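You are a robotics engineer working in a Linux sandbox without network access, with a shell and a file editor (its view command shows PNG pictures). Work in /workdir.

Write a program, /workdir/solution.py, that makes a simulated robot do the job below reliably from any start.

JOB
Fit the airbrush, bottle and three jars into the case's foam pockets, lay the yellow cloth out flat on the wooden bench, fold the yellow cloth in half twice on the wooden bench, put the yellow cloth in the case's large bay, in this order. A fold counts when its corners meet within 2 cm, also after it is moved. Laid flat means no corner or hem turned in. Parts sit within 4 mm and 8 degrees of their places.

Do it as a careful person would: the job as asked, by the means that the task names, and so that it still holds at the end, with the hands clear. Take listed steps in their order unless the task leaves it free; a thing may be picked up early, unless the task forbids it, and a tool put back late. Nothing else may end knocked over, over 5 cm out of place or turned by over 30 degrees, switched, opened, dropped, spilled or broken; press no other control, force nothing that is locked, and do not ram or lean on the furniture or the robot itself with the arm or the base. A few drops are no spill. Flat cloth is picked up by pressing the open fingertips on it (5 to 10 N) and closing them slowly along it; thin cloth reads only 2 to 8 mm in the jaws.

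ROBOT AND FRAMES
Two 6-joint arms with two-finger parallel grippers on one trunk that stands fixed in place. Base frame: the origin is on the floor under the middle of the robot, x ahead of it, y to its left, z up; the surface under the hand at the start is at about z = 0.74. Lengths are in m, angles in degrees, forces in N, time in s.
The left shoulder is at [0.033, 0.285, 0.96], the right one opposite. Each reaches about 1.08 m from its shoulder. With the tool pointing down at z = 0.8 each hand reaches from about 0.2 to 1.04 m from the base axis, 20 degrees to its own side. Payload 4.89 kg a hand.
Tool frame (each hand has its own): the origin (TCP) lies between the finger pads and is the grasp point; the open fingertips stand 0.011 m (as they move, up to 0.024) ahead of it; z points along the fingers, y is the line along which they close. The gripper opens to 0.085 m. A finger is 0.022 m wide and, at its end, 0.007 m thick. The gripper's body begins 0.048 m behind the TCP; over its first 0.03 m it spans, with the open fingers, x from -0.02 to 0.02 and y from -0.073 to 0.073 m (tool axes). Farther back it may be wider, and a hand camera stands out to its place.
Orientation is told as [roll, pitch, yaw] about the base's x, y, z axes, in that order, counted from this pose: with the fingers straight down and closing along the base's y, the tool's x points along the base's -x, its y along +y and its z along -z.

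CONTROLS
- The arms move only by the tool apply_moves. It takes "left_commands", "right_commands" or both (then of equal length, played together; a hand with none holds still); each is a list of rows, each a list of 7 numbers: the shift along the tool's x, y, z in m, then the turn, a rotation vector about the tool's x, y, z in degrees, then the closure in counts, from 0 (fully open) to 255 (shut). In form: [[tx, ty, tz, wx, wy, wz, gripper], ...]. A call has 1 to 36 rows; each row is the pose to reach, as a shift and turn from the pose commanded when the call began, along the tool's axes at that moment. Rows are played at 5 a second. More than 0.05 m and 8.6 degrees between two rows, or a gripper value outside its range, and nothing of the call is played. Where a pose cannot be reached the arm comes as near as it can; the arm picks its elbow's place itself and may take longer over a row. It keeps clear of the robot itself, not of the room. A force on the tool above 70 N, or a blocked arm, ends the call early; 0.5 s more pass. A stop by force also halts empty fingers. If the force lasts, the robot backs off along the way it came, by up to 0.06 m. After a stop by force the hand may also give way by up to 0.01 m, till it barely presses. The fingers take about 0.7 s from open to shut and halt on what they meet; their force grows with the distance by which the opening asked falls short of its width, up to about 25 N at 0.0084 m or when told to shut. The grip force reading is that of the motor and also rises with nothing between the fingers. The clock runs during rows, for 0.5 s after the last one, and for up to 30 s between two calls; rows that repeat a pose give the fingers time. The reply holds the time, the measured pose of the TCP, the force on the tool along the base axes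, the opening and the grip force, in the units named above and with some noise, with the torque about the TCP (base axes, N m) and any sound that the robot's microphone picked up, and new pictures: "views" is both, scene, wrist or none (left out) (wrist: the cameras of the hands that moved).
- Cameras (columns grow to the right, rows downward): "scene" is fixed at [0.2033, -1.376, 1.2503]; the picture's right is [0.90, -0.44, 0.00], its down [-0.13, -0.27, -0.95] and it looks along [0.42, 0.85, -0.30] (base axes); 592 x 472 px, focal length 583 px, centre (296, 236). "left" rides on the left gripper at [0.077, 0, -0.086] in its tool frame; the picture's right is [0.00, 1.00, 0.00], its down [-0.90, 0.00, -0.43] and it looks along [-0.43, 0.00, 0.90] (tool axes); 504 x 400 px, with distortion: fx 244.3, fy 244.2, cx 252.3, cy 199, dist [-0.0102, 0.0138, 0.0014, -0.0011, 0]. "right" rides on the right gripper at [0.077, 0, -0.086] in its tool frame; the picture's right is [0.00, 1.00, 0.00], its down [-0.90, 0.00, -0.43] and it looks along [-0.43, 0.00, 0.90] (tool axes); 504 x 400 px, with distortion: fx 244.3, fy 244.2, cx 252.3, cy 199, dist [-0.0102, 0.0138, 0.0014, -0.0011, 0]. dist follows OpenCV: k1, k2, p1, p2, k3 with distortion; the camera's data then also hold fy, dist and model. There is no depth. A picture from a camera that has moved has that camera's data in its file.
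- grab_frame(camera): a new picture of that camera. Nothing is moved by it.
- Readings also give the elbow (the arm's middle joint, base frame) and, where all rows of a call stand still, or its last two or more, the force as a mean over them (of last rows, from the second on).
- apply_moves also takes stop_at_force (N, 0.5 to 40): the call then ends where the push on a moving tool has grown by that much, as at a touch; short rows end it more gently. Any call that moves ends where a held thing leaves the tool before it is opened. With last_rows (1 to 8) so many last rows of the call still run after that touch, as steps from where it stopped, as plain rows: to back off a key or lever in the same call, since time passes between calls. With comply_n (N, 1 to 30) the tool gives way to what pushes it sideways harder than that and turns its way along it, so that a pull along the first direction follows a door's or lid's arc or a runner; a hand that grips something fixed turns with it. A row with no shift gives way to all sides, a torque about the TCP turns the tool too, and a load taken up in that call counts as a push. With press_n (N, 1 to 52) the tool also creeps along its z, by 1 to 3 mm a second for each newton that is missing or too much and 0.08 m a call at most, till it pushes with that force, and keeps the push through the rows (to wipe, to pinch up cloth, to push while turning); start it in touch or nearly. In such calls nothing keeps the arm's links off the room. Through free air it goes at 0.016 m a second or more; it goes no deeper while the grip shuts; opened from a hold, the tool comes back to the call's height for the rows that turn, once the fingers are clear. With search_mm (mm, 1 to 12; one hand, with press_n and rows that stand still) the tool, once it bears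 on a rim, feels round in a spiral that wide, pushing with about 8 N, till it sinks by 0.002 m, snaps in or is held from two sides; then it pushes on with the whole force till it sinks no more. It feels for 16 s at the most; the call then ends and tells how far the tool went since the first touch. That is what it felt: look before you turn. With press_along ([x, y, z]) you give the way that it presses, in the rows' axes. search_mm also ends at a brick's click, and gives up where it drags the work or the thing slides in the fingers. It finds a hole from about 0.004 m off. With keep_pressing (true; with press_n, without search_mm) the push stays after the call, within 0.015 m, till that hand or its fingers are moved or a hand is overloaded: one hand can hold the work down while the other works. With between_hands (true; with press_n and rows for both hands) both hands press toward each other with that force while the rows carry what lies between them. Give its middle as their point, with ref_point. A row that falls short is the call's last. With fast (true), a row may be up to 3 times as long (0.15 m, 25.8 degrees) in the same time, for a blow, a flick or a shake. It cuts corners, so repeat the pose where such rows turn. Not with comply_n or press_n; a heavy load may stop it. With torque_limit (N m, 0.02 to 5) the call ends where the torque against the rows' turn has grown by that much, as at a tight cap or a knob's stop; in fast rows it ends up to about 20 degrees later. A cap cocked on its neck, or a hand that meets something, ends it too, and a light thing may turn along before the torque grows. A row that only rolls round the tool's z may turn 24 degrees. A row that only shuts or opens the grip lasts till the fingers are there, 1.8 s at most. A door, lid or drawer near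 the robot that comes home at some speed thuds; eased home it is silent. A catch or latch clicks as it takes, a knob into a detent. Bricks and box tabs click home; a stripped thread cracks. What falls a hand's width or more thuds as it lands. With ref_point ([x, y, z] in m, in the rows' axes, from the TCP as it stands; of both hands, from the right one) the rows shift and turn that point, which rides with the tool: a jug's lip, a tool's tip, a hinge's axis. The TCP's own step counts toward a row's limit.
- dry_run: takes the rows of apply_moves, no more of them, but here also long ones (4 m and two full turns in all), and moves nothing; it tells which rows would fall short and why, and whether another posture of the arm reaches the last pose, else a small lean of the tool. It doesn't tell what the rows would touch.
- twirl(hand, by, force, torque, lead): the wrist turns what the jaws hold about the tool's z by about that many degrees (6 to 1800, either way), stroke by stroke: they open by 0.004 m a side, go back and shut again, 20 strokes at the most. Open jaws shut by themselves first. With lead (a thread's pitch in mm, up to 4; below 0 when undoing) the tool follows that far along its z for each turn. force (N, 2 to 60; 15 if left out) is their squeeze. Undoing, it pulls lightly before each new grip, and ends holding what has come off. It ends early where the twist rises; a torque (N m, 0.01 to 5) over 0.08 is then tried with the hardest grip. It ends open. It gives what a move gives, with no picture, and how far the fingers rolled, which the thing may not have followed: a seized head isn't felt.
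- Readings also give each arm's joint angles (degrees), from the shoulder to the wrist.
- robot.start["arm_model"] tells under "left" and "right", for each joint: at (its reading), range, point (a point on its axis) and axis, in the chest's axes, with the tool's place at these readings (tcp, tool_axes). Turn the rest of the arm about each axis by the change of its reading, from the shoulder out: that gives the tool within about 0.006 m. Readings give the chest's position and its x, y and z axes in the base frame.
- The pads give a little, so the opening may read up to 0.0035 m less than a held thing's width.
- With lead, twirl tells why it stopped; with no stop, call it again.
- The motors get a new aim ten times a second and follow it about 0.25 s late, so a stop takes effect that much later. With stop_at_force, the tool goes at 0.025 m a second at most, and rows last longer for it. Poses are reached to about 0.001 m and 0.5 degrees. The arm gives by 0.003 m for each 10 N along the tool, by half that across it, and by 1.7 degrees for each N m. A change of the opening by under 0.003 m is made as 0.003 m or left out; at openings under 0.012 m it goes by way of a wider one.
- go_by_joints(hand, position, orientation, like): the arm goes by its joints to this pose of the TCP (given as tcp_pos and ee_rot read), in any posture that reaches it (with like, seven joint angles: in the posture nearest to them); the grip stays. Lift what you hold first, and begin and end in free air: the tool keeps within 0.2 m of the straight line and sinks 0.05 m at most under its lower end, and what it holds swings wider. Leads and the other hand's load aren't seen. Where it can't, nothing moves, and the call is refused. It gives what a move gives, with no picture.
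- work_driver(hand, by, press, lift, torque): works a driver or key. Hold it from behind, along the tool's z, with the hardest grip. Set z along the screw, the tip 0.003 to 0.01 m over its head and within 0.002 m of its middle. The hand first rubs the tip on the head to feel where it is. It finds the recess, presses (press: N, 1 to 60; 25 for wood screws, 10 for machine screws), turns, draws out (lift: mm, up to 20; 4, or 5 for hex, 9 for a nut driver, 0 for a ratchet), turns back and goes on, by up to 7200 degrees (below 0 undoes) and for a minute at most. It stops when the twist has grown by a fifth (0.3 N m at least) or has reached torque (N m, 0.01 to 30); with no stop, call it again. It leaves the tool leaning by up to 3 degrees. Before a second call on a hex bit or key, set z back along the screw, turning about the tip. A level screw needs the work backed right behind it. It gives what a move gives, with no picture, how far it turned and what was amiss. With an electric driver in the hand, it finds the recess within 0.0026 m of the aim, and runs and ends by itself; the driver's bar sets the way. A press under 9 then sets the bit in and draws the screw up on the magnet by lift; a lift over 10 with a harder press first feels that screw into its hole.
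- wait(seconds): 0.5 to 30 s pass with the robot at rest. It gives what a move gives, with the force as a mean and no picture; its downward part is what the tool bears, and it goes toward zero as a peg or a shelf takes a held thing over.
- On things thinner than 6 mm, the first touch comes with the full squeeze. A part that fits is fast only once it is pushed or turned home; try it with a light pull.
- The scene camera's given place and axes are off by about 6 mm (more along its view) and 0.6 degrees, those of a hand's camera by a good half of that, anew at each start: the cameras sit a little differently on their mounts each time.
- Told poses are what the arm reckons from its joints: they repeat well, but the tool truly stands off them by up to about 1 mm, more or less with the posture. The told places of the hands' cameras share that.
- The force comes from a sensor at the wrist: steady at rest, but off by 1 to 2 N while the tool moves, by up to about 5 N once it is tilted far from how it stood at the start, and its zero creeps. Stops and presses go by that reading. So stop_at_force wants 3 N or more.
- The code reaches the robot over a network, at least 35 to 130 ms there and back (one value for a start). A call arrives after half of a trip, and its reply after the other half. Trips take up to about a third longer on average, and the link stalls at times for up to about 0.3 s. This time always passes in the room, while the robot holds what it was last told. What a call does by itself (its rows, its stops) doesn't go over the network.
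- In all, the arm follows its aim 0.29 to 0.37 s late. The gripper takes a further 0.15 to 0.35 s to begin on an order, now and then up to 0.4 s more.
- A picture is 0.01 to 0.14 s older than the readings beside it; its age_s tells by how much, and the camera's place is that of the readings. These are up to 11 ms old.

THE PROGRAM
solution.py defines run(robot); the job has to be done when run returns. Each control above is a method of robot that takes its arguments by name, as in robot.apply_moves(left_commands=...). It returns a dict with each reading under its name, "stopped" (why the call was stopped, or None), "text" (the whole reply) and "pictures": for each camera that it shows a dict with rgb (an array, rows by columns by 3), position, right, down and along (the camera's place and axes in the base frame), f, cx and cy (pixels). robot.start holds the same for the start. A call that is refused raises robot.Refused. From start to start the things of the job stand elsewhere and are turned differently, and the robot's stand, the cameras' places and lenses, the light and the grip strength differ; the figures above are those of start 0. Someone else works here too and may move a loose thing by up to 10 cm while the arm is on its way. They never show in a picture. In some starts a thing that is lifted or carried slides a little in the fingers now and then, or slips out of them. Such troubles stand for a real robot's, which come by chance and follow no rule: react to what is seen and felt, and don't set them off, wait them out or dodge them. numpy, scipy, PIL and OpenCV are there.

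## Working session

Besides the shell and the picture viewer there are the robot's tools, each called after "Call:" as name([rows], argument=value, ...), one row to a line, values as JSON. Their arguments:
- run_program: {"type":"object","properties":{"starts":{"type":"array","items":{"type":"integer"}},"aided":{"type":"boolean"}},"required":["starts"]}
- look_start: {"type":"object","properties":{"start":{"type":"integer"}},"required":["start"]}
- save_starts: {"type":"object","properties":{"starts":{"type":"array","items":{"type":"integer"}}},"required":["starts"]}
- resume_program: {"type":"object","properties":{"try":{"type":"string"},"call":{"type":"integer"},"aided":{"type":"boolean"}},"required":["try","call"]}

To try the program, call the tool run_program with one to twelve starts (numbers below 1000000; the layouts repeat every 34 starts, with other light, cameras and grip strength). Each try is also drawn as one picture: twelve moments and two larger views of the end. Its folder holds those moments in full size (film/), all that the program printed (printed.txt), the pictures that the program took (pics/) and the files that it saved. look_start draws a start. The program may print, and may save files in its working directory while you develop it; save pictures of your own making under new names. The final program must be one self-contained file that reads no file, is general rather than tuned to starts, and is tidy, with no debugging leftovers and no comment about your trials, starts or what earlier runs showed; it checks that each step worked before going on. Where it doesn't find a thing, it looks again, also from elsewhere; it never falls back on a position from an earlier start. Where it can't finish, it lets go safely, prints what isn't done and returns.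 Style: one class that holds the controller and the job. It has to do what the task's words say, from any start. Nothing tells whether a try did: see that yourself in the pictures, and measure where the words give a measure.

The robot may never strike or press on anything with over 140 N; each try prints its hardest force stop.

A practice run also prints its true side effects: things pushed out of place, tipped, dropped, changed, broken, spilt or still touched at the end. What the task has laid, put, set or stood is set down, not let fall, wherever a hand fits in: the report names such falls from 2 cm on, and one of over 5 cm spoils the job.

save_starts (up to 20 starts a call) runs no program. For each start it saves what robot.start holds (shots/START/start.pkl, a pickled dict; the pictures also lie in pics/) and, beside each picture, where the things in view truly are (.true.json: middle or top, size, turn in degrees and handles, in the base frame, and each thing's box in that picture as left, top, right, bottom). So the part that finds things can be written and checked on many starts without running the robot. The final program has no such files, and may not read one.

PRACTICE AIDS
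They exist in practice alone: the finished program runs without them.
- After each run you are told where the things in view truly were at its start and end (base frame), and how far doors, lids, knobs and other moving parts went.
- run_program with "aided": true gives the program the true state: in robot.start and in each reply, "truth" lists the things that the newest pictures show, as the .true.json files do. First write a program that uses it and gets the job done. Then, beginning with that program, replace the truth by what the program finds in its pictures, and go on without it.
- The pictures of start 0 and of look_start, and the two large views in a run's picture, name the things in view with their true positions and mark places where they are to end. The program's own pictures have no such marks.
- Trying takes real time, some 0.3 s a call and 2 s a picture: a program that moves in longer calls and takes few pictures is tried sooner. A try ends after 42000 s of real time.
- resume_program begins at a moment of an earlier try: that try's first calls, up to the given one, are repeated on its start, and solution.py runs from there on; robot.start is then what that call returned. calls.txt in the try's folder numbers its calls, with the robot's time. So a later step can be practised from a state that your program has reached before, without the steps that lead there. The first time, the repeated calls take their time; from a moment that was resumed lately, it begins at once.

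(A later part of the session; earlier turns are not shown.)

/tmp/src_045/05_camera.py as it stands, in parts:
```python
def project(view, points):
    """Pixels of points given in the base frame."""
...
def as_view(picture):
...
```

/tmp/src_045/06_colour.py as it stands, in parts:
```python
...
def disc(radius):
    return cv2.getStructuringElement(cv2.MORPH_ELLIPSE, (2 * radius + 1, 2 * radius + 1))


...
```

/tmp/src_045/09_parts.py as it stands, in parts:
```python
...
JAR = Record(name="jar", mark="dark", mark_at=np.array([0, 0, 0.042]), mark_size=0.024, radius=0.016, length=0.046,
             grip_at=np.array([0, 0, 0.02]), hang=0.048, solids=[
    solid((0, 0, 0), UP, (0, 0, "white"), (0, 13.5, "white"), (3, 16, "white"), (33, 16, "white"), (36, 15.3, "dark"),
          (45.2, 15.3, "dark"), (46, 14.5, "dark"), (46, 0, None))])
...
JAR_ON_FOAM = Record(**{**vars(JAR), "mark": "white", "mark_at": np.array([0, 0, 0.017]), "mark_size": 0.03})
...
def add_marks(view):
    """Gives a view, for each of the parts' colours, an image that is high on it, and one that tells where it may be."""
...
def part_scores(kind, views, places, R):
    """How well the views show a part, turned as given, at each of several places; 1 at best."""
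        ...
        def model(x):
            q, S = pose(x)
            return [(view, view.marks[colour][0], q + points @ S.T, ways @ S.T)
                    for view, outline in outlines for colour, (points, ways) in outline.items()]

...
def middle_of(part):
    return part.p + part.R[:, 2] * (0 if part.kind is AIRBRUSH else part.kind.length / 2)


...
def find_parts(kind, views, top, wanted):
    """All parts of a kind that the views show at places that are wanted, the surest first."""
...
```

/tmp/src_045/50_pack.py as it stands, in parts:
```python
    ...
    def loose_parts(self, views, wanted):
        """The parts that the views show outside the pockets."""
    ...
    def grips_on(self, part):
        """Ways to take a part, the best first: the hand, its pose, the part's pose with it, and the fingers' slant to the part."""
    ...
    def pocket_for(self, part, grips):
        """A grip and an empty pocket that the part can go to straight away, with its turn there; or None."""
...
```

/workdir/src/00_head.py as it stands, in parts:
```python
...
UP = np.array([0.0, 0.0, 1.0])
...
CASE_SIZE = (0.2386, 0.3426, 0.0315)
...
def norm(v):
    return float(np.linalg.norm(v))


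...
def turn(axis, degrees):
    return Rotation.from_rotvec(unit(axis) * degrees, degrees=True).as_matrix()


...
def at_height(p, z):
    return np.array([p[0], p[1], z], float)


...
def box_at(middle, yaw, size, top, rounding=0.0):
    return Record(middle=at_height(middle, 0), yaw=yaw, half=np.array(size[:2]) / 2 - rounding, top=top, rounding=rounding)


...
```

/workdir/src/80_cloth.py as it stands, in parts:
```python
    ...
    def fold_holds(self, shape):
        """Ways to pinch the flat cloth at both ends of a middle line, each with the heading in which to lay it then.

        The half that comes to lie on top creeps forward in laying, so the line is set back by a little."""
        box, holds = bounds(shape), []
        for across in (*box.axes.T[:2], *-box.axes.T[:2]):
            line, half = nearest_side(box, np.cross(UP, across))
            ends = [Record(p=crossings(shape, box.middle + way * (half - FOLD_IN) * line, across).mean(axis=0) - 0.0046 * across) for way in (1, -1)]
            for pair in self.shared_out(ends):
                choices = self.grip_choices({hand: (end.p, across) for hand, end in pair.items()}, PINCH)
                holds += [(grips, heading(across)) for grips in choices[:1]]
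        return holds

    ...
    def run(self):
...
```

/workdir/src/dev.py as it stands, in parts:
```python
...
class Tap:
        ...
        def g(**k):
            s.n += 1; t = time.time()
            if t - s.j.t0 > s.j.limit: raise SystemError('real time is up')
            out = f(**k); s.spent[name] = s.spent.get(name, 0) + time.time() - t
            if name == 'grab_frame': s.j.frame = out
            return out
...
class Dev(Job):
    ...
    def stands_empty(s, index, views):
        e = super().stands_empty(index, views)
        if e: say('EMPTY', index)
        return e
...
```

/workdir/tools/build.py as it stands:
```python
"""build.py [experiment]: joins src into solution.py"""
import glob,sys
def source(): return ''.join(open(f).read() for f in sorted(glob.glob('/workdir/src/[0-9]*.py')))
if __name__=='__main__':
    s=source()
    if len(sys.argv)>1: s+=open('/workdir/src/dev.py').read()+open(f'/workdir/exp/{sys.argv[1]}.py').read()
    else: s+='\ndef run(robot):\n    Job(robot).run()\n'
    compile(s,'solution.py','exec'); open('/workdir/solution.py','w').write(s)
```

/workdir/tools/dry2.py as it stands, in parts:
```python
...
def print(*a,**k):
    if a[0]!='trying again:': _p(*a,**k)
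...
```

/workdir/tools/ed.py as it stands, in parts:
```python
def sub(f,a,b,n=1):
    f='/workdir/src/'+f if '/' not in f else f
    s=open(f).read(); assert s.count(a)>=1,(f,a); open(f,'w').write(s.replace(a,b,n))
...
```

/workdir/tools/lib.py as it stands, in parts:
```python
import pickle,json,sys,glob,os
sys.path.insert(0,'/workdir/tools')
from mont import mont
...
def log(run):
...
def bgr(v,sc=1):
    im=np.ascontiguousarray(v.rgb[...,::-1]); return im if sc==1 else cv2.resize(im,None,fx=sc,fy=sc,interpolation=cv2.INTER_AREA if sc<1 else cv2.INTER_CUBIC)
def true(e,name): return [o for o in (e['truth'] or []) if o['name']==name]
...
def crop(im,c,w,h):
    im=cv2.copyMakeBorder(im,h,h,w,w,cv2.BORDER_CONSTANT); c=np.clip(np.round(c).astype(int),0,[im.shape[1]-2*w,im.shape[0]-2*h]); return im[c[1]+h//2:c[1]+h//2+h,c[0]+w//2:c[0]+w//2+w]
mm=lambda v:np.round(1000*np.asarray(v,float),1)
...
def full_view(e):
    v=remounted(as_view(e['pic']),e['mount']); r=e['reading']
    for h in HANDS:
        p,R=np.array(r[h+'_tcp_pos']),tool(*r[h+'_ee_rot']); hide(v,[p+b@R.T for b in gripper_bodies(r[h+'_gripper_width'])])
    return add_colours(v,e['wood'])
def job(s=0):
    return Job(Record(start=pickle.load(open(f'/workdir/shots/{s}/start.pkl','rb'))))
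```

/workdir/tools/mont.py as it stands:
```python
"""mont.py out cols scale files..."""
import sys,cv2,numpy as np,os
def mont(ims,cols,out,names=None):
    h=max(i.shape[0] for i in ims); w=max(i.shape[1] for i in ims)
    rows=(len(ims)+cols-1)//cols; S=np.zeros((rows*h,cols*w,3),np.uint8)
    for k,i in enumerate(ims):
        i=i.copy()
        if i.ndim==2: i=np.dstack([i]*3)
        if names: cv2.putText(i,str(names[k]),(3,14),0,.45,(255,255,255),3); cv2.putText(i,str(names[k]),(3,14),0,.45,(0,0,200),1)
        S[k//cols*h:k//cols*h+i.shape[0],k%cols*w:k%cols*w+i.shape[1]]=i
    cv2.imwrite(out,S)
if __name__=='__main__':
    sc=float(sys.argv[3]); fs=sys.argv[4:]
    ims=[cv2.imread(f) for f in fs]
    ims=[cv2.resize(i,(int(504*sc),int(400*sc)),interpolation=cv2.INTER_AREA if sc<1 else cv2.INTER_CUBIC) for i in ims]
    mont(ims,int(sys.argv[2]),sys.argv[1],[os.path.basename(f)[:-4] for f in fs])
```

```bash
cd /workdir && cat tools/folds.py && timeout 300 python3 tools/folds.py 056 | cut -c1-260; grep -h "^FEEL 4\|^TRUE.*spread [0-9][0-9] \|^APEX\|^STOW" runs/056_start1{06,07,15}/dev.txt | cut -c1-220 | sed 's/sides.*spread/spread/'
```

```text
"""folds.py RUN: true errors along the folding steps"""
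import sys,re,glob
run=sys.argv[1]
nums=lambda s:[round(float(x)) for x in re.findall(r'-?\d+\.?\d*',s)]
for d in [f'runs/{run}_start{s}' for s in sys.argv[2:]] or sorted(glob.glob(f'runs/{run}_start*')):
    L=open(d+'/dev.txt').read().split('\n'); print('==',d[-7:]); on=False; k=0
    for i,l in enumerate(L):
        w=l.split()
        if l.startswith('SHAPE'): k=w[1]; sh=l
        if l.startswith('TRUE'): t=l
        if l.startswith('NEAT') and (w[1]!='0' or w[4]=='True'):
            s=nums(re.search(r'sides \[(.*?)\]',t)[1])
            print(f' #{k} N{w[1]}{w[4][0]}',nums(re.search(r'size \[(.*?)\]',sh)[1]),'ex',nums(re.search(r'ex (.*?) blunt',sh)[1]),'sides',s,'z',nums(re.search(r' z \[(.*?)\]',t)[1]),t.split('spread')[1] if w[1]=='2' else '')
        if l.startswith('PINCH scoop'): print('   scoop',w[2],w[-1])
        if l.startswith('TRUE released'): print('   released',l.split('spread')[1])
== tart102
 #76 N0T [333, 328] ex [4, 6] sides [333, 329, 320, 323] z [1, 3, 1, 13] 
 #81 N1T [335, 167] ex [4, 4] sides [7, 332, 24, 319] z [1, 5, 1, 1] 
== tart104
 #116 N0T [335, 330] ex [4, 10] sides [327, 316, 329, 328] z [8, 1, 1, 1] 
 #121 N1T [339, 174] ex [4, 5] sides [326, 24, 331, 23] z [9, 3, 12, 14] 
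   scoop True w=4.4
   released  32 [[6, -12, 9], [0, -12, 15], [-14, 13, 8], [8, 12, 13]]
 #125 N2F [168, 179] ex [3, 2] sides [7, 29, 23, 24] z [9, 13, 7, 12]  32 [[6, -12, 9], [0, -12, 13], [-14, 13, 7], [8, 12, 12]]
== tart106
 #197 N0T [333, 330] ex [4, 7] sides [326, 333, 328, 327] z [4, 1, 1, 13] 
 #203 N1T [337, 168] ex [3, 4] sides [336, 7, 331, 15] z [1, 1, 2, 15] 
   scoop True w=7.1
   released  19 [[-8, 0, 15], [4, -3, 1], [4, 3, 3], [0, 1, 7]]
 #207 N2T [166, 170] ex [3, 2] sides [17, 6, 6, 11] z [13, 1, 3, 5]  17 [[-8, 0, 13], [4, -4, 1], [4, 2, 3], [-1, 0, 5]]
   scoop True w=7.7
 #213 N2T [160, 161] ex [12, 14] sides [17, 7, 13, 8] z [12, 6, 5, 5]  18 [[7, 5, 12], [-8, 0, 6], [-5, -6, 5], [5, 2, 5]]
== tart107
 #96 N0T [330, 334] ex [4, 5] sides [331, 334, 333, 331] z [1, 1, 1, 2] 
 #101 N1T [167, 339] ex [2, 7] sides [4, 338, 9, 336] z [3, 1, 1, 4] 
   scoop True w=4.8
   released  5 [[0, 2, 3], [0, 0, 1], [-2, 0, 6], [1, -2, 4]]
 #105 N2T [171, 170] ex [4, 3] sides [4, 6, 5, 6] z [3, 1, 6, 4]  6 [[0, 2, 3], [1, 0, 1], [-2, 0, 6], [2, -2, 4]]
   scoop True w=7.7
 #111 N2T [168, 162] ex [5, 5] sides [12, 6, 12, 3] z [5, 5, 10, 7]  13 [[6, 2, 5], [-6, 1, 5], [-5, -3, 10], [6, 0, 7]]
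== tart109
 #127 N0T [331, 333] ex [3, 4] sides [326, 335, 328, 330] z [1, 3, 1, 1] 
 #133 N1T [169, 335] ex [5, 5] sides [333, 6, 332, 5] z [3, 1, 3, 2] 
   scoop True w=4.4
   released  12 [[-4, -5, 2], [3, 1, 10], [2, 4, 4], [0, 0, 1]]
 #137 N2T [172, 169] ex [3, 4] sides [12, 5, 6, 6] z [1, 9, 4, 1]  12 [[-4, -5, 1], [2, 2, 9], [2, 4, 4], [-1, 0, 1]]
 #148 N2F [179, 174] ex [8, 13] sides [31, 5, 20, 7] z [1, 2, 1, 1]  31 [[0, -16, 1], [0, 15, 2], [-2, 10, 1], [2, -10, 1]]
== tart110
 #98 N0T [326, 330] ex [6, 8] sides [333, 319, 324, 332] z [1, 1, 2, 1] 
 #104 N1T [335, 166] ex [5, 5] sides [334, 14, 335, 14] z [1, 3, 1, 4] 
   scoop True w=4.4
   released  21 [[2, 1, 6], [6, 7, 4], [6, -8, 1], [-14, 0, 6]]
 #108 N2T [167, 170] ex [4, 2] sides [7, 15, 21, 15] z [6, 4, 1, 6]  21 [[2, 0, 6], [5, 6, 4], [5, -8, 1], [-13, 2, 6]]
 #145 N0T [331, 327] ex [6, 8] sides [311, 320, 334, 328] z [1, 11, 2, 1] 
 #151 N1T [168, 336] ex [4, 7] sides [17, 326, 3, 337] z [1, 16, 4, 3] 
   scoop True w=6.4
   released  12 [[-4, -4, 10], [3, 0, 3], [0, 4, 3], [0, 2, 1]]
 #155 N2T [169, 170] ex [2, 4] sides [9, 5, 3, 10] z [9, 3, 3, 1]  10 [[-3, -4, 9], [3, -1, 3], [0, 3, 3], [0, 1, 1]]
   scoop True w=8.5
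 #161 N2T [163, 166] ex [10, 9] sides [9, 2, 11, 14] z [9, 6, 5, 5]  14 [[0, 6, 9], [3, -2, 6], [3, 0, 5], [-6, -6, 5]]
== tart113
 #101 N0T [334, 328] ex [6, 10] sides [318, 304, 329, 337] z [1, 1, 1, 2] 
 #106 N1T [341, 169] ex [10, 11] sides [37, 321, 14, 339] z [1, 13, 7, 5] 
   scoop False w=2.7
 #110 N1T [330, 169] ex [4, 5] sides [39, 326, 14, 321] z [2, 14, 6, 5] 
== tart115
 #88 N0T [334, 328] ex [4, 8] sides [333, 318, 335, 333] z [1, 1, 1, 1] 
 #93 N1T [167, 334] ex [4, 6] sides [3, 336, 7, 336] z [2, 1, 2, 1] 
   scoop True w=8.1
   released  19 [[6, 2, 3], [4, 2, 1], [-8, -2, 15], [0, -2, 17]]
 #97 N2T [169, 166] ex [4, 3] sides [3, 15, 7, 12] z [3, 1, 12, 13]  16 [[5, 2, 3], [3, 1, 1], [-7, -2, 12], [0, -1, 13]]
   scoop True w=8.1
 #103 N2T [171, 165] ex [5, 5] sides [9, 16, 9, 6] z [5, 5, 10, 10]  16 [[-1, 0, 5], [-3, 8, 5], [7, -4, 10], [-2, -4, 10]]
== tart117
 #144 N0T [330, 335] ex [3, 5] sides [330, 324, 335, 331] z [6, 2, 1, 7] 
 #150 N1T [338, 169] ex [14, 6] sides [37, 332, 17, 334] z [1, 12, 2, 3] 
 #175 N0T [331, 328] ex [4, 8] sides [329, 328, 319, 331] z [3, 5, 6, 5] 
== tart119
== tart122
 #131 N0T [330, 332] ex [4, 4] sides [329, 330, 328, 335] z [1, 1, 1, 4] 
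 #136 N1T [336, 168] ex [3, 3] sides [335, 9, 338, 8] z [2, 2, 1, 1] 
   scoop True w=7.2
   released  12 [[0, 4, 2], [0, 3, 6], [-2, -3, 11], [2, -4, 1]]
 #140 N2T [170, 169] ex [3, 2] sides [3, 7, 8, 8] z [2, 5, 7, 1]  9 [[1, 4, 2], [0, 3, 5], [-3, -3, 7], [2, -4, 1]]
   scoop True w=8.7
 #146 N2F [154, 166] ex [12, 7] sides [6, 8, 16, 9] z [7, 11, 19, 5]  16 [[-2, 3, 7], [3, 2, 11], [1, 2, 19], [-2, -6, 5]]
== tart123
 #99 N0T [329, 332] ex [4, 6] sides [324, 327, 334, 322] z [4, 1, 1, 1] 
 #104 N1T [340, 175] ex [5, 13] sides [15, 337, 30, 332] z [1, 6, 2, 1] 
TRUE released open 0.27 spread 19 [[-8, 0, 15], [4, -3, 1], [4, 3, 3], [0, 1, 7]]
TRUE seen open 0.27 spread 17 [[-8, 0, 13], [4, -4, 1], [4, 2, 3], [-1, 0, 5]]
FEEL 4 True [4.8, -0.1, 4.4] [[2,-1,3],[-3,-3,5],[2,-7,1],[-10,-3,13]]
TRUE seen open 0.27 spread 16 [[-6, 3, 11], [4, -5, 1], [4, 1, 3], [-1, 0, 5]]
STOW True (['left'], 'way 91 out -4')
TRUE seen open 0.23 spread 18 [[6, 5, 12], [-6, 0, 5], [-6, -6, 5], [6, 2, 5]]
APEX (['right'], array([-35. , -10.5]))
TRUE seen open 0.24 spread 18 [[7, 5, 12], [-8, 0, 6], [-5, -6, 5], [5, 2, 5]]
FEEL 4 True [] [[-8,-2,1],[-11,-1,8],[1,-12,1],[-5,-15,2]]
TRUE seen open 0.24 spread 18 [[7, 5, 12], [-8, 0, 6], [-5, -6, 5], [5, 2, 5]]
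FEEL 4 True [5.5, 0.5, 5.5] [[-1,0,1],[2,1,3],[0,3,6],[-3,-1,4]]
STOW True (['right'], 'way 87 out 25')
TRUE seen open 0.23 spread 20 [[1, 2, 10], [2, -1, 5], [-5, -1, 24], [3, 1, 13]]
APEX (['right'], array([-40., -12.]))
TRUE seen open 0.25 spread 13 [[6, 2, 5], [-6, 1, 5], [-5, -3, 10], [6, 0, 7]]
FEEL 4 False [5.1, 2.4, 4.9, 5.0, 4.9] [[1,-1,1],[0,-3,3],[-11,2,1],[-11,-2,6]]
TRUE seen open 0.25 spread 14 [[3, 1, 5], [-10, 1, 5], [3, -2, 9], [3, -1, 7]]
FEEL 4 True [] [[-1,-3,1],[-2,-4,3],[-2,-5,5],[-13,2,1]]
TRUE seen open 0.25 spread 14 [[3, 1, 5], [-10, 1, 5], [3, -2, 9], [3, -1, 7]]
TRUE released open 0.26 spread 19 [[6, 2, 3], [4, 2, 1], [-8, -2, 15], [0, -2, 17]]
TRUE seen open 0.26 spread 16 [[5, 2, 3], [3, 1, 1], [-7, -2, 12], [0, -1, 13]]
FEEL 4 True [4.3, -0.2, 4.1] [[-1,1,3],[-2,-1,1],[-4,-4,13],[-5,-11,12]]
TRUE seen open 0.26 spread 16 [[5, 2, 3], [2, 1, 1], [-7, -2, 12], [0, -1, 12]]
STOW True (['right'], 'way 89 out -107')
TRUE seen open 0.24 spread 17 [[-2, 6, 7], [5, 4, 5], [2, -6, 18], [-6, -4, 14]]
APEX (['right'], array([-40., -12.]))
TRUE seen open 0.26 spread 16 [[-1, 0, 5], [-3, 8, 5], [7, -4, 10], [-2, -4, 10]]
FEEL 4 True [4.4, -0.5, 3.8] [[2,-1,6],[-2,-2,1],[-1,-10,6],[-11,2,1]]
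TRUE seen open 0.25 spread 16 [[-2, 0, 5], [-2, 8, 5], [6, -4, 9], [-2, -4, 9]]
```

```bash
cd /workdir && cat src/09_parts.py | sed -n 1,227p; cat tools/ed.py
```

```text
def solid(origin, axis, *profile):
    """A body of revolution; each row of the profile gives a height and a radius, in mm, and the colour from there on."""
    axis = np.array(axis, float)
    first = unit(np.cross(axis, [0.3, 0.5, 0.8]))
    return Record(origin=np.array(origin) / 1000, axes=np.column_stack([first, np.cross(axis, first), axis]),
                  profile=np.array([row[:2] for row in profile]) / 1000, colours=[row[2] for row in profile])


JAR = Record(name="jar", mark="dark", mark_at=np.array([0, 0, 0.042]), mark_size=0.024, radius=0.016, length=0.046,
             grip_at=np.array([0, 0, 0.02]), hang=0.048, solids=[
    solid((0, 0, 0), UP, (0, 0, "white"), (0, 13.5, "white"), (3, 16, "white"), (33, 16, "white"), (36, 15.3, "dark"),
          (45.2, 15.3, "dark"), (46, 14.5, "dark"), (46, 0, None))])
BOTTLE = Record(name="bottle", mark="blue", mark_at=np.array([0, 0, 0.078]), mark_size=0.02, radius=0.0195, length=0.084,
                grip_at=np.array([0, 0, 0.036]), hang=0.062, solids=[
    solid((0, 0, 0), UP, (0, 0, "white"), (0, 16.5, "white"), (3, 19.5, "label"), (55, 19.5, "white"), (68.5, 11, "blue"),
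          (83.2, 11, "blue"), (84, 10.2, "blue"), (84, 0, None))])
AIRBRUSH = Record(name="airbrush", mark="red", mark_at=np.array([0.042, 0, 0]), mark_size=0.03, radius=0.007, length=0.15,
                  grip_at=np.array([0.022, 0, 0]), hang=0.032, solids=[
    solid((0, 0, 0), (1, 0, 0), (-75, 0, "chrome"), (-75, 2, "chrome"), (-52, 6.2, "chrome"), (14.5, 6.2, "red"), (35, 5.9, "red"),
          (57, 4.6, "red"), (74, 2.6, "red"), (75, 0, None)),
    solid((-37.3, 0, 0), (0, 1, 0), (6, 3.3, "chrome"), (21, 7.2, "chrome"), (33, 7.2, "chrome"), (33, 0, None)),
    solid((-7.3, 0, 0), (0, -1, 0), (6, 4.8, "chrome"), (16, 4.8, "chrome"), (16, 7, "chrome"), (25.5, 7, "chrome"),
          (25.5, 3.7, "chrome"), (32, 3.7, "chrome"), (32, 0, None))])
KINDS = (AIRBRUSH, BOTTLE, JAR)
# On the dark foam a jar is known by its white body, and one that stands on its lid by its white bottom.
JAR_ON_FOAM = Record(**{**vars(JAR), "mark": "white", "mark_at": np.array([0, 0, 0.017]), "mark_size": 0.03})
JAR_ON_HEAD = Record(**{**vars(JAR_ON_FOAM), "mark_at": np.zeros(3), "solids": [
    solid((0, 0, 0), UP, (0, 0, "white"), (0, 13.5, "white"), (2.5, 16, "chrome"), (36, 16, "dark"), (46, 15, "dark"), (46, 0, None))]})
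PLACES = [(AIRBRUSH, np.array([-0.005, -0.1296, POCKET_FLOOR + AIRBRUSH.radius]))] + [
    (JAR if k else BOTTLE, np.array([x, y, POCKET_FLOOR])) for k, (x, y, _) in enumerate(ROUND_POCKETS)]
RING = np.array([toward(a) for a in range(0, 360, 15)])


def part_outline(kind, eye):
    """The edges of a part that are seen from the eye, by colour: points, and ways that have the colour on their right."""
    found = []
    for body in kind.solids:
        e = body.axes.T @ (eye - body.origin)
        (h, r), runs = body.profile.T, np.diff(body.profile, axis=0)
        bands = runs / np.linalg.norm(runs, axis=1, keepdims=True)
        faces = bands[:, :1] * (RING @ e - r[:-1, None]) - bands[:, 1:] * (e[2] - h[:-1, None]) > 0
        edges = []
        for k, (up, out) in enumerate(bands):
            for end, other, sign in ((k, k - 1, 1), (k + 1, k + 1, -1)):
                if 0 <= other < len(bands):
                    border = body.colours[other] != body.colours[k] and "label" not in (body.colours[other], body.colours[k])
                    ring = RING[faces[k] & (~faces[other] | border)][::1 if r[end] > 0.01 else 2]
                    edges.append((k, r[end] * ring + h[end] * UP, ring[:, [1, 0, 2]] * [-1, 1, 0], sign * (out * ring + up * UP)))
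            cosine = (up * r[k] + out * (e[2] - h[k])) / max(up * norm(e[:2]), 1e-9)
            count = int(runs[k, 0] / 0.003)
            if count and abs(cosine) < 1:
                t = (np.arange(count)[:, None] + 0.5) / count
                for side in (1, -1):
                    ray = toward(heading(e) + side * np.degrees(np.arccos(cosine)))
                    edges.append((k, (r[k] + t * runs[k, 1]) * ray + (h[k] + t * runs[k, 0]) * UP,
                                  np.tile(out * ray + up * UP, (count, 1)), np.tile(out * UP - up * ray, (count, 1))))
        points, ways, inward = (np.vstack([edge[n] for edge in edges]) for n in (1, 2, 3))
        ways *= np.sign((np.cross(points - e, ways) * inward).sum(axis=1, keepdims=True))
        found.append((body.origin + points @ body.axes.T, ways @ body.axes.T,
                      np.concatenate([np.full(len(edge[1]), body.colours[edge[0]], "U6") for edge in edges])))
    points, ways, colours = (np.concatenate(column) for column in zip(*found))
    sight = points[:, None] + np.arange(0.004, 0.08, 0.004)[:, None] * unit(eye - points.mean(axis=0))
    clear = np.ones(len(points), bool)
    for body in kind.solids:
        x, y, z = ((sight - body.origin) @ body.axes).T
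        clear &= ~(np.hypot(x, y) < np.interp(z, *body.profile.T, left=0, right=0) - 0.0015).any(axis=0)
    return {colour: (points[clear & (colours == colour)], ways[clear & (colours == colour)]) for colour in np.unique(colours[clear])}


def add_marks(view):
    """Gives a view, for each of the parts' colours, an image that is high on it, and one that tells where it may be."""
    if not hasattr(view, "marks"):
        red, green, blue = (cv2.GaussianBlur(view.rgb.astype(np.float32), (0, 0), 0.6) / view.exposure).transpose(2, 0, 1)
        grey = tinted(view, "grey") ** 0.3
        pale = 0.7 * green + 1.3 * (view.blue - view.red)
        marks = {"dark": (-1.5 * green, cv2.dilate(grey * (view.light < 0.62), disc(2))), "white": (blue, grey * (view.light > 0.45)),
                 "chrome": (pale, grey), "label": (pale, (view.blue - view.red > 0.15) * 1.0),
                 "blue": (1.3 * (blue - red), tinted(view, "blue") ** 0.3), "red": (1.5 * (red - green), tinted(view, "red") ** 0.3)}
        view.marks = {name: (np.where(view.seen, level, np.nan), likely) for name, (level, likely) in marks.items()}
    return view


def pick(image, pixels):
    """The image's values at the nearest pixels; NaN outside it."""
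    column, row = np.moveaxis(np.rint(pixels).astype(int), -1, 0)
    inside = (row >= 0) & (row < image.shape[0]) & (column >= 0) & (column < image.shape[1])
    return np.where(inside, image[row * inside, column * inside], np.nan)


def part_scores(kind, views, places, R):
    """How well the views show a part, turned as given, at each of several places; 1 at best."""
    sums, counts = {}, {}
    for view in views:
        middle = places.mean(axis=0)
        wide = max(1.5, 0.002 * view.fx / norm(view.origin - middle))
        for colour, (points, ways) in part_outline(kind, R.T @ (view.origin - middle)).items():
            level, likely = view.marks[colour]
            across = wide * edge_normals(view, middle + points @ R.T, ways @ R.T)[1]
            pixels = project(view, places[:, None] + points @ R.T)
            step = pick(level, pixels + across) - pick(level, pixels - across)
            good = np.clip((np.abs(step) if colour == "chrome" else step) / 0.2, -0.5, 1) * pick(likely, pixels + across)
            length = np.linalg.norm(np.cross(ways @ R.T, unit(view.origin - middle)), axis=1) ** 2
            sums[colour] = sums.get(colour, 0) + np.nansum(good * length, axis=1)
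            counts[colour] = counts.get(colour, 0) + np.isfinite(good) @ length
    return (sum(sums.values()) / (sum(counts.values()) + 6) + sums.get(kind.mark, 0) / (counts.get(kind.mark, 0) + 3)) / 2


def right_colours(kind, views, p, R):
    """How well a part's upper faces show their colours in the views, from 0 to 1."""
    tests = {"dark": lambda view: (tinted(view, "grey") > 0.2) & (view.light < 0.62),
             "white": lambda view: (tinted(view, "grey") > 0.05) & (view.light > 0.8),
             "blue": lambda view: tinted(view, "blue") > 0.05, "red": lambda view: view.red > 0.3}
    found = {}
    for body in kind.solids:
        for (h, r), (up, out), colour in zip(body.profile, np.diff(body.profile, axis=0), body.colours):
            normals = (up * RING - out * UP) @ (R @ body.axes).T / np.hypot(up, out)
            if colour in tests and np.hypot(up, out) > 0.006:
                for view, share in itertools.product(views, (0.35, 0.5, 0.65)):
                    points = p + (body.origin + ((r + share * out) * RING + (h + share * up) * UP) @ body.axes.T) @ R.T
                    pixels = project(view, points[(normals[:, 2] > 0.6) & (normals @ unit(view.origin - p) > 0.6)])
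                    pixels = pixels[pick(view.seen, pixels) == 1]
                    colours = Record(**{name: pick(getattr(view, name), pixels) for name in ("red", "blue", "light")})
                    found.setdefault(colour, []).extend(tests[colour](colours))
    return float(np.clip(min([2.5 * np.mean(hits) - 0.6 for hits in found.values() if hits], default=1), 0, 1))


def mark_spots(kind, view, top):
    """Pixels at which a view shows a patch like the part's lid, cap or handle, the most telling first."""
    if kind.mark in ("dark", "white"):
        image = tinted(view, "grey") ** 0.5 * np.clip((0.62 - view.light if kind.mark == "dark" else view.light - 0.7) / 0.25, 0, 1)
    else:
        image = tinted(view, kind.mark)
    size = 0.3 * kind.mark_size * view.fx / (view.origin[2] - top)
    image = (image * view.seen).astype(np.float32)
    blobs = cv2.GaussianBlur(image, (0, 0), 0.7 * size) - cv2.GaussianBlur(image, (0, 0), 2.2 * size)
    peaks = np.argwhere((blobs > 0.08) & (blobs == ndimage.maximum_filter(blobs, int(4 * size) | 1)))
    return peaks[np.argsort(-blobs[tuple(peaks.T)])][:, ::-1].astype(float)


def resting_turns(kind):
    """The ways in which a part may rest, each with the height of its origin over what it rests on."""
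    if kind is AIRBRUSH:
        return [(turn(UP, yaw) @ turn([1, 0, 0], roll), kind.radius) for yaw in range(0, 360, 6) for roll in (0, 180)]
    if kind is JAR_ON_HEAD:
        return [(turn([0, 1, 0], 180), kind.length)]
    return [(turn(UP, yaw) @ turn([0, 1, 0], 90), kind.radius) for yaw in range(0, 360, 10)] + [(np.eye(3), 0.0)]


def refine_part(kind, views, p, R, spread=(0.004, 0.004, 0.004, 2.0)):
    """Fits a part's pose to the edges in the views."""
    centre = kind.mark_at / 2
    for reaches in ((4, 2), (2, 2)):
        outlines = [(view, part_outline(kind, R.T @ (view.origin - p))) for view in views]
        middle, axes = p + R @ centre, R

        def pose(x):
            turned = Rotation.from_rotvec(x[3:], degrees=True).as_matrix() @ axes
            return middle + x[:3] - turned @ centre, turned

        def model(x):
            q, S = pose(x)
            return [(view, view.marks[colour][0], q + points @ S.T, ways @ S.T)
                    for view, outline in outlines for colour, (points, ways) in outline.items()]

        p, R = pose(fit_edges(model, np.zeros(6), [*spread, spread[3], 6.0], reaches, faint=0.05).numbers)
    return Record(kind=kind, model=kind, p=p, R=R, score=float(part_scores(kind, views, p[None], R)[0]) * right_colours(kind, views, p, R))


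def middle_of(part):
    return part.p + part.R[:, 2] * (0 if part.kind is AIRBRUSH else part.kind.length / 2)


def lying(part):
    return part.kind is not AIRBRUSH and abs(part.R[2, 2]) < 0.7


def part_box(part):
    kind, middle = part.kind, middle_of(part)
    if kind is AIRBRUSH:
        return box_at(middle, heading(part.R[:, 0]), (kind.length, 0.066), middle[2] + kind.radius, 0.02)
    if lying(part):
        return box_at(middle, heading(part.R[:, 2]), (kind.length, 2 * kind.radius), middle[2] + kind.radius, 0.005)
    return box_at(middle, 0, (2 * kind.radius,) * 2, middle[2] + kind.length / 2, kind.radius)


def part_bodies(part):
    """A part as convex bodies, a little larger than it is."""
    return [part.p + (body.origin + np.vstack([(r + 0.002) * RING + h * UP for h, r in body.profile]) @ body.axes.T) @ part.R.T
            for body in part.kind.solids]


def find_parts(kind, views, top, wanted):
    """All parts of a kind that the views show at places that are wanted, the surest first."""
    views = [add_marks(view) for view in views]
    around = np.stack(np.mgrid[-3:4, -3:4, 0:1], axis=-1).reshape(-1, 3) * (0.003 if kind is AIRBRUSH else 0.002)
    parts = []
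    for view in views:
        spots = [px for px in mark_spots(kind, view, top) if wanted(on_plane(view, px, top + 0.03))][:8]
        for pixel in spots:
            if any(norm(project(view, part.p + part.R @ kind.mark_at) - pixel) < 6 and part.score > 0.6 for part in parts):
                continue
            guesses = []
            for R, height in resting_turns(kind):
                mark = on_plane(view, pixel, top + 0.004 + height + (R @ kind.mark_at)[2])
                scores = part_scores(kind, [view], mark - R @ kind.mark_at + around, R)
                guesses.append((scores.max(), mark + around[scores.argmax()], R))
            best = None
            for _, mark, R in sorted(guesses, key=lambda guess: -guess[0])[:3] + guesses[-1:]:
                line = (view.origin - mark) / (view.origin[2] - mark[2])
                places = (mark - R @ kind.mark_at + np.arange(-0.004, 0.046, 0.003)[:, None, None] * line + around[::2] / 2).reshape(-1, 3)
                scores = part_scores(kind, views, places, R) - 0.5 * (places[:, 2] - places[:, 2].min())
                if best is None or scores.max() > best[0]:
                    best = (scores.max(), places[scores.argmax()], R)
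            if best[0] > 0.25:
                parts.append(refine_part(kind, views, *best[1:]))
    return distinct(parts)


def distinct(parts):
    """The parts that are sure enough and not in the place of a surer one, the surest first."""
    kept = []
    for part in sorted(parts, key=lambda part: -part.score):
        if part.score > 0.5 and all(outside(part_box(other), middle_of(part)) > 0.008 for other in kept):
            kept.append(part)
    return kept


def sub(f,a,b,n=1):
    f='/workdir/src/'+f if '/' not in f else f
    s=open(f).read(); assert s.count(a)>=1,(f,a); open(f,'w').write(s.replace(a,b,n))
def cut(f,a,b,new):
    f='/workdir/src/'+f if '/' not in f else f
    s=open(f).read(); i=s.index(a); k=s.index(b,i) if b else len(s); open(f,'w').write(s[:i]+new+s[k:])
```

```bash
cd /workdir && cp -r src src_b056 && rm -f v/a.png && cat > /tmp/t1.py <<'E'
import sys; sys.path.insert(0,'/workdir/tools')
from lib import *
L=log('056_start106'); J=np.array([.553,-.244,.767]); ims=[]
for i in list(range(92,108))+list(range(114,130))+[169]:
    e=L[i]; v=as_view(e['pic']); px=project(v,J)
    if 30<px[0]<474 and 30<px[1]<370 and (J-v.origin)@np.array(e['pic']['along'])>0:
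        im=cv2.resize(crop(bgr(v),px,110,110),None,fx=2,fy=2); cv2.putText(im,str(i),(3,14),0,.5,(0,255,255),1); ims.append(im)
print(len(ims)); cv2.imwrite('v/a.png',np.hstack(ims[:6]))
E
timeout 200 python3 /tmp/t1.py
```

```text
10
```

View /workdir/v/a.png

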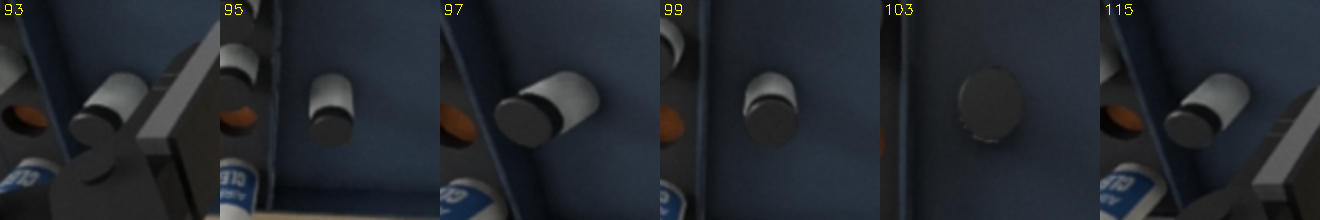

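```bash
cd /workdir && cat src/06_colour.py | sed -n 1,60p && cat > /tmp/t2.py <<'E'
import sys; sys.path.insert(0,'/workdir/tools')
import lib
from lib import *
L=log('056_start106'); J=np.array([.553,-.244,.767])
print([(i,L[i]['tag'][:22]) for i in (92,97,98,103,107,114,120,129,169)])
for i in (97,99,103):
    v=full_view(L[i]); px=project(v,J+[0,0,.023]).astype(int); q=project(v,[.56,-.19,.744]).astype(int); 
    for p in (px,q): print(i,[round(float(getattr(v,n)[p[1]-2:p[1]+3,p[0]-2:p[0]+3].mean()),2) for n in ('red','blue','light')],end=' ')
    print()
_am=lib.add_marks
for k in (0,.5,1.0):
    def am(view):
        if not hasattr(view,'marks'):
            _am(view); l,g=view.marks['dark']; view.marks['dark']=(l-k*np.maximum(view.blue-view.red,0),g)
        return view
    lib.add_marks=am
    for grp in (range(92,98),range(98,108),range(114,120),[169]):
        V=[full_view(L[i]) for i in grp]
        for m in (JAR,JAR_ON_FOAM):
            f=find_parts(m,V,.74,lambda p:norm((p-J)[:2])<.07)
            print(k,grp,m.mark,[(round(p.score,2),mm(middle_of(p)-J).round().tolist()) for p in f])
    v=am(full_view(L[103])); print('above',part_scores(JAR,[v],(J-.023*UP)[None],np.eye(3)))
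E
timeout 500 python3 /tmp/t2.py
```

```text
def tints(view):
    """A view's red and blue tints and its brightness."""
    soft = cv2.GaussianBlur(view.rgb.astype(np.float32), (0, 0), 0.8) + 2
    return np.log(soft[..., 0] / soft[..., 1]), np.log(soft[..., 2] / soft[..., 1]), soft[..., 1]


def wood_colour(views, top):
    """The commonest colour in the middle of the bench, as one camera's views show it."""
    points = np.mgrid[0.47:1.0:0.005, -0.35:0.52:0.005, top:top + 1].reshape(3, -1).T
    found = []
    for view in views:
        pixels = project(view, points)
        found.append(np.column_stack([sample(image, pixels[sample(view.seen, pixels) > 0.99]) for image in tints(view)]))
    found = np.vstack(found)
    found = found[found[:, 2] > 0.6 * np.percentile(found[:, 2], 85)]
    like = lambda colour: (np.abs(found[:, :2] - colour[:2]) < [0.06, 0.1]).all(axis=1)
    return np.median(found[max(map(like, found[::1 + len(found) // 60]), key=np.sum)], axis=0)


def add_colours(view, wood):
    """Gives a view its brightness and its red and blue tints, all counted from those of the wood."""
    red, blue, light = tints(view)
    view.red, view.blue = red - wood[0], blue - wood[1]
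    woody = tinted(view, "wood") > 0.7
    view.exposure = float(np.median(light[woody])) if woody.sum() > 5000 else wood[2]
    view.light = light / view.exposure
    return view


def tinted(view, name):
    """How well each pixel has a tint, from 0 to 1."""
    red, blue, red_spread, blue_spread = {
        "wood": (0, 0, 0.08, 0.15), "grey": (-0.14, 0.27, 0.12, 0.17), "blue": (-0.7, 0.73, 0.38, 0.32),
        "red": (1.3, 0.05, 0.75, 0.4), "orange": (0.48, -0.5, 0.27, 0.42), "case": (-0.3, 0.47, 0.16, 0.16),
        "teal": (-0.62, 0.3, 0.33, 0.15)}[name]
    return np.exp(-(((view.red - red) / red_spread) ** 2 + ((view.blue - blue) / blue_spread) ** 2) ** 2)


def hide(view, bodies):
    """Marks what convex bodies, each given by its corners, cover in a view."""
    cover = np.zeros(view.seen.shape, np.uint8)
    for corners in bodies:
        if np.min((corners - view.origin) @ view.axes[:, 2]) > 0.01:
            cv2.fillConvexPoly(cover, cv2.convexHull(np.clip(project(view, corners), -3000, 3000).astype(np.int32)), 1)
    view.seen &= cover == 0


def gripper_bodies(opening):
    """The gripper as convex bodies in tool axes, a little larger than it is."""
    half, ahead = max(opening, 0) / 2, finger_reach(opening)
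    block = lambda x, ys, zs: np.array(list(itertools.product((-x, x), ys, zs)))
    pad = block(0.0125, (half - 0.0015, half + 0.0145), (ahead - 0.04, ahead + 0.0015))
    link = np.vstack([block(0.021, (half + 0.002, half + 0.034), (ahead - 0.05, ahead - 0.042)), block(0.021, (0.004, 0.05), (-0.068,))])
    palm = np.vstack([block(0.013, (-0.016, 0.016), (-0.048,)), block(0.03, (-0.03, 0.03), (-0.066,))])
    return [palm] + [body * [1, side, 1] for body in (pad, link) for side in (1, -1)]


def finger_points(opening):
    """Points spread over the fingers and their links, in tool axes."""
    sections = [(0, 0.011, 0.007), (0.012, 0.011, 0.009), (0.025, 0.011, 0.013), (0.036, 0.011, 0.016), (0.046, 0.019, 0.03), (0.06, 0.019, 0.033)]
[(92, 'sweep search_parts'), (97, 'sweep search_parts'), (98, 'sweep search_parts'), (103, 'sweep search_parts'), (107, 'sweep search_parts'), (114, 'sweep search_parts'), (120, 'sweep search_parts'), (129, 'sweep search_parts'), (169, 'sweep search_parts')]
97 [-0.14, 0.28, 0.34] 97 [-0.33, 0.47, 0.45] 
99 [-0.15, 0.26, 0.3] 99 [-0.34, 0.47, 0.4] 
103 [-0.15, 0.28, 0.39] 103 [-0.32, 0.46, 0.47] 
0 range(92, 98) dark []
0 range(92, 98) white [(0.69, [0.0, 0.0, -1.0])]
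0 range(98, 108) dark []
0 range(98, 108) white []
0 range(114, 120) dark []
0 range(114, 120) white [(0.69, [0.0, 0.0, -1.0])]
0 [169] dark []
0 [169] white []
above [-0.127288]
0.5 range(92, 98) dark [(0.63, [0.0, 0.0, -1.0])]
0.5 range(92, 98) white [(0.73, [0.0, 0.0, -1.0])]
0.5 range(98, 108) dark [(0.51, [0.0, 1.0, -0.0])]
0.5 range(98, 108) white []
0.5 range(114, 120) dark [(0.58, [0.0, 0.0, -1.0])]
0.5 range(114, 120) white [(0.75, [0.0, 0.0, -1.0])]
0.5 [169] dark []
0.5 [169] white []
above [0.04708158]
1.0 range(92, 98) dark [(0.77, [0.0, 0.0, -1.0])]
1.0 range(92, 98) white [(0.77, [0.0, 0.0, -1.0])]
1.0 range(98, 108) dark [(0.64, [0.0, 1.0, -0.0])]
1.0 range(98, 108) white []
1.0 range(114, 120) dark [(0.73, [0.0, 0.0, -1.0])]
1.0 range(114, 120) white [(0.79, [0.0, 0.0, -1.0])]
1.0 [169] dark []
1.0 [169] white []
above [0.24620266]
```

```bash
cd /workdir && cat > /tmp/e1.py <<'E'
exec(open('/workdir/tools/ed.py').read())
sub('09_parts.py','''        pale = 0.7 * green + 1.3 * (view.blue - view.red)
        marks = {"dark": (-1.5 * green, cv2.dilate(grey * (view.light < 0.62), disc(2))), "white": (blue, grey * (view.light > 0.45)),
''','''        pale, bluish = 0.7 * green + 1.3 * (view.blue - view.red), np.clip(view.blue - view.red - 0.47, 0, 0.3)
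        marks = {"dark": (-1.5 * (green + bluish), cv2.dilate(grey * (view.light < 0.62), disc(2))), "white": (blue, grey * (view.light > 0.45)),
''')
sub('80_cloth.py','''each with the heading in which to lay it then.

        The half that comes to lie on top creeps forward in laying, so the line is set back by a little."""''','''each with the heading in which to lay it then."""''')
sub('80_cloth.py','.mean(axis=0) - 0.0046 * across) for way','.mean(axis=0)) for way')
E
python3 /tmp/e1.py && cat > /tmp/t3.py <<'E'
import sys,re,time; sys.path.insert(0,'/workdir/tools')
from lib import *
L=log('056_start106'); J=np.array([.553,-.244,.767])
def setup(run,e):
    j=job(int(run.split('start')[1])%34); c=[x for x in L if true(x,'airbrush case') and x['call']<=e['call']][-1]; c=true(c,'airbrush case')[0]
    j.case=at_height(c['centre'],.74),turn(UP,c['yaw']); j.boxes['case']=box_at(c['centre'],c['yaw'],CASE_SIZE,.74+CASE_SIZE[2]); j.bench=Record(near=.25,far=1.1,right=-.6,left=.6); return j
j=setup('056_start106',L[92]); j.packed={0,1,2,3}
print([ (i,j.stands_empty(i,[full_view(L[k]) for k in range(92,98)])) for i in range(5)])
j.packed={i for i in range(5) if not j.stands_empty(i,[full_view(L[k]) for k in range(92,98)])}
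for grp in (range(92,108),range(114,130)):
    V=[full_view(L[i]) for i in grp]; t=time.time()
    print([(p.kind.name,p.model.mark,round(p.score,2),mm(middle_of(p)-J).round().tolist(),p.steady) for p in j.loose_parts(V,lambda p:True)],round(time.time()-t))
v=add_marks(full_view(L[103])); print('above',part_scores(JAR,[v],(J-.023*UP)[None],np.eye(3)))
p=j.loose_parts(V,lambda p:norm((p-J)[:2])<.05)[0]; j.parts=[p]; g=j.grips_on(p); print(len(g),g[0].hand,g[0].gap,g[0].slant,bool(j.pocket_for(p,g)))
E
timeout 500 python3 /tmp/t3.py
```

```text
[(0, np.False_), (1, np.False_), (2, np.True_), (3, np.False_), (4, np.False_)]
[('airbrush', 'red', 0.78, [-16.0, -139.0, 4.0], np.True_), ('jar', 'dark', 0.74, [0.0, 0.0, 0.0], np.True_)] 88
[('jar', 'dark', 0.8, [0.0, 0.0, 0.0], np.True_)] 75
above [0.30551579]
79 left 0.010966331792310588 0 True
```

```bash
cd /workdir && cat tools/dryall.sh; cat tools/dry2.py; cat tools/zero.py; ls tools
```

```text
#!/bin/bash
cd /workdir; (timeout 280 python3 tools/dry2.py 0 1 2 3 4 5 6 7 8 9 10 11 > /tmp/o1 2>&1 & timeout 280 python3 tools/dry2.py 12 13 14 15 16 17 18 19 20 21 22 23 > /tmp/o2 2>&1; wait); cat /tmp/o1 /tmp/o2 | cut -c1-230 | head -40
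"""Plans the whole cloth job on a kinematic stand-in with made-up cloth shapes."""
exec(open('/workdir/tools/lib.py').read()); from fake import Fake; import time,traceback
def poly_shape(C):
    C=np.array(C)*[1,1,0]; rim=along_lines(np.stack([C,np.roll(C,-1,0)],1),.0016)[0]
    g=np.stack(np.mgrid[0:1.3:SHAPE_STEP,-.7:.7:SHAPE_STEP,0:1],-1)[:,:,0]; m=np.zeros(g.shape[:2],np.uint8)
    cv2.fillPoly(m,[np.int32((C[:,:2]+[0,.7])/SHAPE_STEP)[:,::-1]],1); m=m>0
    return Record(rim=rim,sure=np.ones(len(rim),bool),inner=g[m],middle=g[m].mean(0),area=m.sum()*SHAPE_STEP**2,shade=lambda p:0*p[...,0])
def rect_at(mid,yaw,l,w): return mid+np.array([(1,1,0),(-1,1,0),(-1,-1,0),(1,-1,0)])*[l/2,w/2,0]@turn(UP,yaw).T
hanging_tip=lambda v,r:Record(length=.41,grip=np.array([-.07,-.01,.388]),along=toward(85),miss=0)
ROT=float(os.environ.get('ROT',0)); AGAIN=int(os.environ.get('AGAIN',0))
yellow=lambda v:np.ones(5000,bool)
class Dry(Job):
    def __init__(s,n):
        super().__init__(Fake(n)); T=things(n); get=lambda k:[o for o in T if o['name']==k][0]; b=get('wooden bench')['top']
        s.bench=Record(near=b[0]-.395,far=b[0]+.395,left=b[1]+.595,right=b[1]-.595); o=get('airbrush case')
        s.case=at_height(o['centre'],.74),turn(UP,o['yaw']); s.boxes['case']=box_at(o['centre'],o['yaw'],CASE_SIZE,.7715)
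        o=get('airbrush board'); s.boxes['board']=box_at(o['centre'],o['yaw'],BOARD_SIZE,.748); s.boxes['shirt']=box_at([b[0]+.11,b[1]+.387],0,[.25,.26],.792,.1)
        s.homes={k:x.middle for k,x in s.boxes.items()}; s.packed=set(range(5)); s.cloth_at=at_height(get('yellow cloth')['centre'],.74)
        s.C=s.cloth_at+.08*RING; s.out=[]; s.n=0; s.bad=[]; s.state=0
    def survey(s): pass
    def check_case(s,*a): return True
    def draw_flat(s,sh):
        ok=super().draw_flat(sh); s.out.append(f'draw{int(ok)}')
        if ok: s.C=rect_at(s.cloth_at,heading(s.drawn[-1].way),.333,.333); s.out.append(f'free {1000*s.free(np.array(poly_shape(s.C).rim)).min():.0f}')
        return ok
    def tug(s,side,*a):
        m=s.cloth_at; ok=super().tug(side,*a); s.out.append(f"tug{int(ok)}"+f"/{1000*norm(s.cloth_at-m):.0f}"*ok)
        if ok: s.C=rect_at(s.cloth_at,heading(s.pose('left')[0]-s.pose('right')[0]),.333,.333); s.out.append(f'free {1000*s.free(np.array(poly_shape(s.C).rim)).min():.0f}')
        return ok
    def scoop(s,*a): super().scoop(*a); return True
    def pat(s,*a): n=s.reading['clock']; super().pat(*a); s.out.append('pat' if s.reading['clock']>n else 'NOPAT')
    def fold_again(s,sh,sp):
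        b=bounds(sh); r=super().fold_again(sh,sp); s.out.append('turn %s'%(r and round(heading(-r[1]))))
        if r: s.C=rect_at(b.middle-.0835*r[1],heading(r[1]),.168,.168)
        return r
    def stow(s,sh,sp):
        b=bounds(sh); p=s.plan_stow(b,sp,True); fin=bool(p); p=p or s.plan_stow(b,sp,False)
        s.out.append('stow'+'!!'*(not fin)+str(p and (list(p.stands)[0][0],round(wrap(heading(p.out)-heading(p.way))),round(wrap(heading(p.out)-heading(s.case[1][:,0]))))).replace(' ',''))
        if p: s.C=rect_at(list(p.ends.values())[0][0]-.02*p.out-.037*p.side,heading(p.out),.168,.168)
        return super().stow(sh,sp)
    def plan_draw(s,apex,out,side,pulls):
        d=super().plan_draw(apex,out,side,pulls)
        if len(pulls)>1:
            s.out.append('apex '+(str(list(d[0])[0][0])+'%.0f/%.0f'%(1000*d[1]@out,1000*d[1]@side) if d else 'NONE'))
            if d: s.C=s.C+d[1]
        return d
    def corner_is_true(s,c,a,b,n):
        p=s.plan_feel(c,a,b); super().corner_is_true(c,a,b,n)
        if not p: s.out.append('NOFEEL%d'%n)
        return True
    def look(s,c): return Record(origin=np.zeros(3),axes=np.eye(3),seen=True)
    def see_cloth(s,*a,**k):
        hand,(pose,)=s.over(s.cloth_at,s.top+(a[0] if a else .41),(-.01,)); s.come({hand:pose},FULL_OPENING); return poly_shape(s.C)
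    def push(s,name,*a,**k): m=s.boxes[name].middle; super().push(name,*a,**k); s.out.append('P%s%.0f'%(name[0],1000*norm(s.boxes[name].middle-m)))
    def drag(s,lay):
        super().drag(lay); f=sys._getframe(1).f_code.co_name; o=toward(lay.out); a=toward(lay.out+90); back=lay.end-lay.depth*o
        s.out.append(f"{f[:4]}{len(lay.hold)}:{lay.out:.0f}/{lay.swing:.0f}{'L'*(lay.lean>0)} {1000*getattr(lay,'gap',0):.0f}")
        if f=='open_out': s.C=[lay.end+.233*a,lay.end-.233*a,*([lay.end-.228*o-.043*a,lay.end-.18*o,lay.end-.228*o+.043*a] if os.environ.get('TWIN') else [lay.end-.233*o])]
        if f=='spread':
            s.n+=1; s.C=rect_at(lay.end+(-.05)*o,lay.out+ROT,.308,.333)
            if s.n==1 and AGAIN: C=s.C; s.C=[c for i in range(4) for c in ([C[i]] if i!=2 else [C[i]+.1*unit(C[i-1]-C[i]),C[i]+.1*unit(C[(i+1)%4]-C[i])])]
        if f=='fold_once': s.C=rect_at(back+.0825*o,lay.out,.167,.335)
    def play(s,poses,closures=None,**o):
        lee=s.leeway(poses)
        n='/'.join(sys._getframe(k).f_code.co_name for k in((2,3,4) if lee>-.5 else (3,4,5,6)))
        if lee<(.003 if 'feel' not in n else 0) and 'push' not in n: s.bad.append((n,round(lee,3)))
        if lee<0 and os.environ.get('WHY'):
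            for k in range(0,len(next(iter(poses.values()))),2):
                P={h:poses[h][k] for h in poses}; B=s.boxes; r=[round(s.room(h,*P[h],margin=2.),3) for h in P]; s.boxes={}; r0=[round(s.room(h,*P[h],margin=2.),3) for h in P]; s.boxes=B
                if min(*r,s.apart(P))<.003: _p(n,k,list(P),'room',r,'bare',r0,'apart %.3f'%s.apart(P),[p[0].round(2) for p in P.values()])
        return super().play(poses,closures,**o)
import signal
_p=print
def print(*a,**k):
    if a[0]!='trying again:': _p(*a,**k)
def boom(*a): raise TimeoutError('too long')
signal.signal(signal.SIGALRM,boom)
for n in map(int,sys.argv[1:]):
    j=Dry(n); t=time.process_time(); signal.alarm(int(os.environ.get('T',30)))
    try: j.do_cloth()
    except Exception as e: print('  !!',repr(e)[:80],[f.name for f in traceback.extract_tb(e.__traceback__)][2:8])
    print(n,round(j.reading['clock']),'cpu',round(time.process_time()-t),'|'.join(j.out)[:330],str(j.bad)[:120],flush=True)
import re,sys,glob
for d in sorted(glob.glob(f'runs/{sys.argv[1]}_start*')):
    out={'l':[], 'r':[]}
    for l in open(d+'/dev.txt'):
        if 'move come' in l:
            t=float(re.search(r'\[\d+ (\d+)/',l)[1])
            for h,f in re.findall(r' ([lr]) \[[^F]*F=\[[^,]*,[^,]*, ([^\]]*)\]',l): out[h].append((t,float(f)))
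    s=''
    for h in 'lr':
        s+=f' | {h} '+' '.join('%4.1f'%(sorted(v)[len(v)//2]) if (v:=[f for t,f in out[h] if a<=t<a+400]) else '   -' for a in range(0,3200,400))
    print(d[-3:],s)
brief.py
build.py
dry.py
dry2.py
dry3.py
dry6.py
dryall.sh
ed.py
fake.py
flaps.py
fold1.py
fold1b.py
folds.py
lib.py
mont.py
names.py
scoops.py
shapes.py
sheet.py
show.sh
story.sh
t_all.py
t_cal.py
t_case.py
t_close.py
t_corner.py
t_crop.py
t_fing.py
t_flat.py
t_head.py
t_head2.py
t_ik.py
t_insp.py
t_pinch.py
t_plan.py
t_raw.py
t_sel.py
t_seq.py
t_shape.py
t_space.py
t_survey.py
t_tags.py
t_tri.py
t_wall.py
t_zoom.py
zero.py
```

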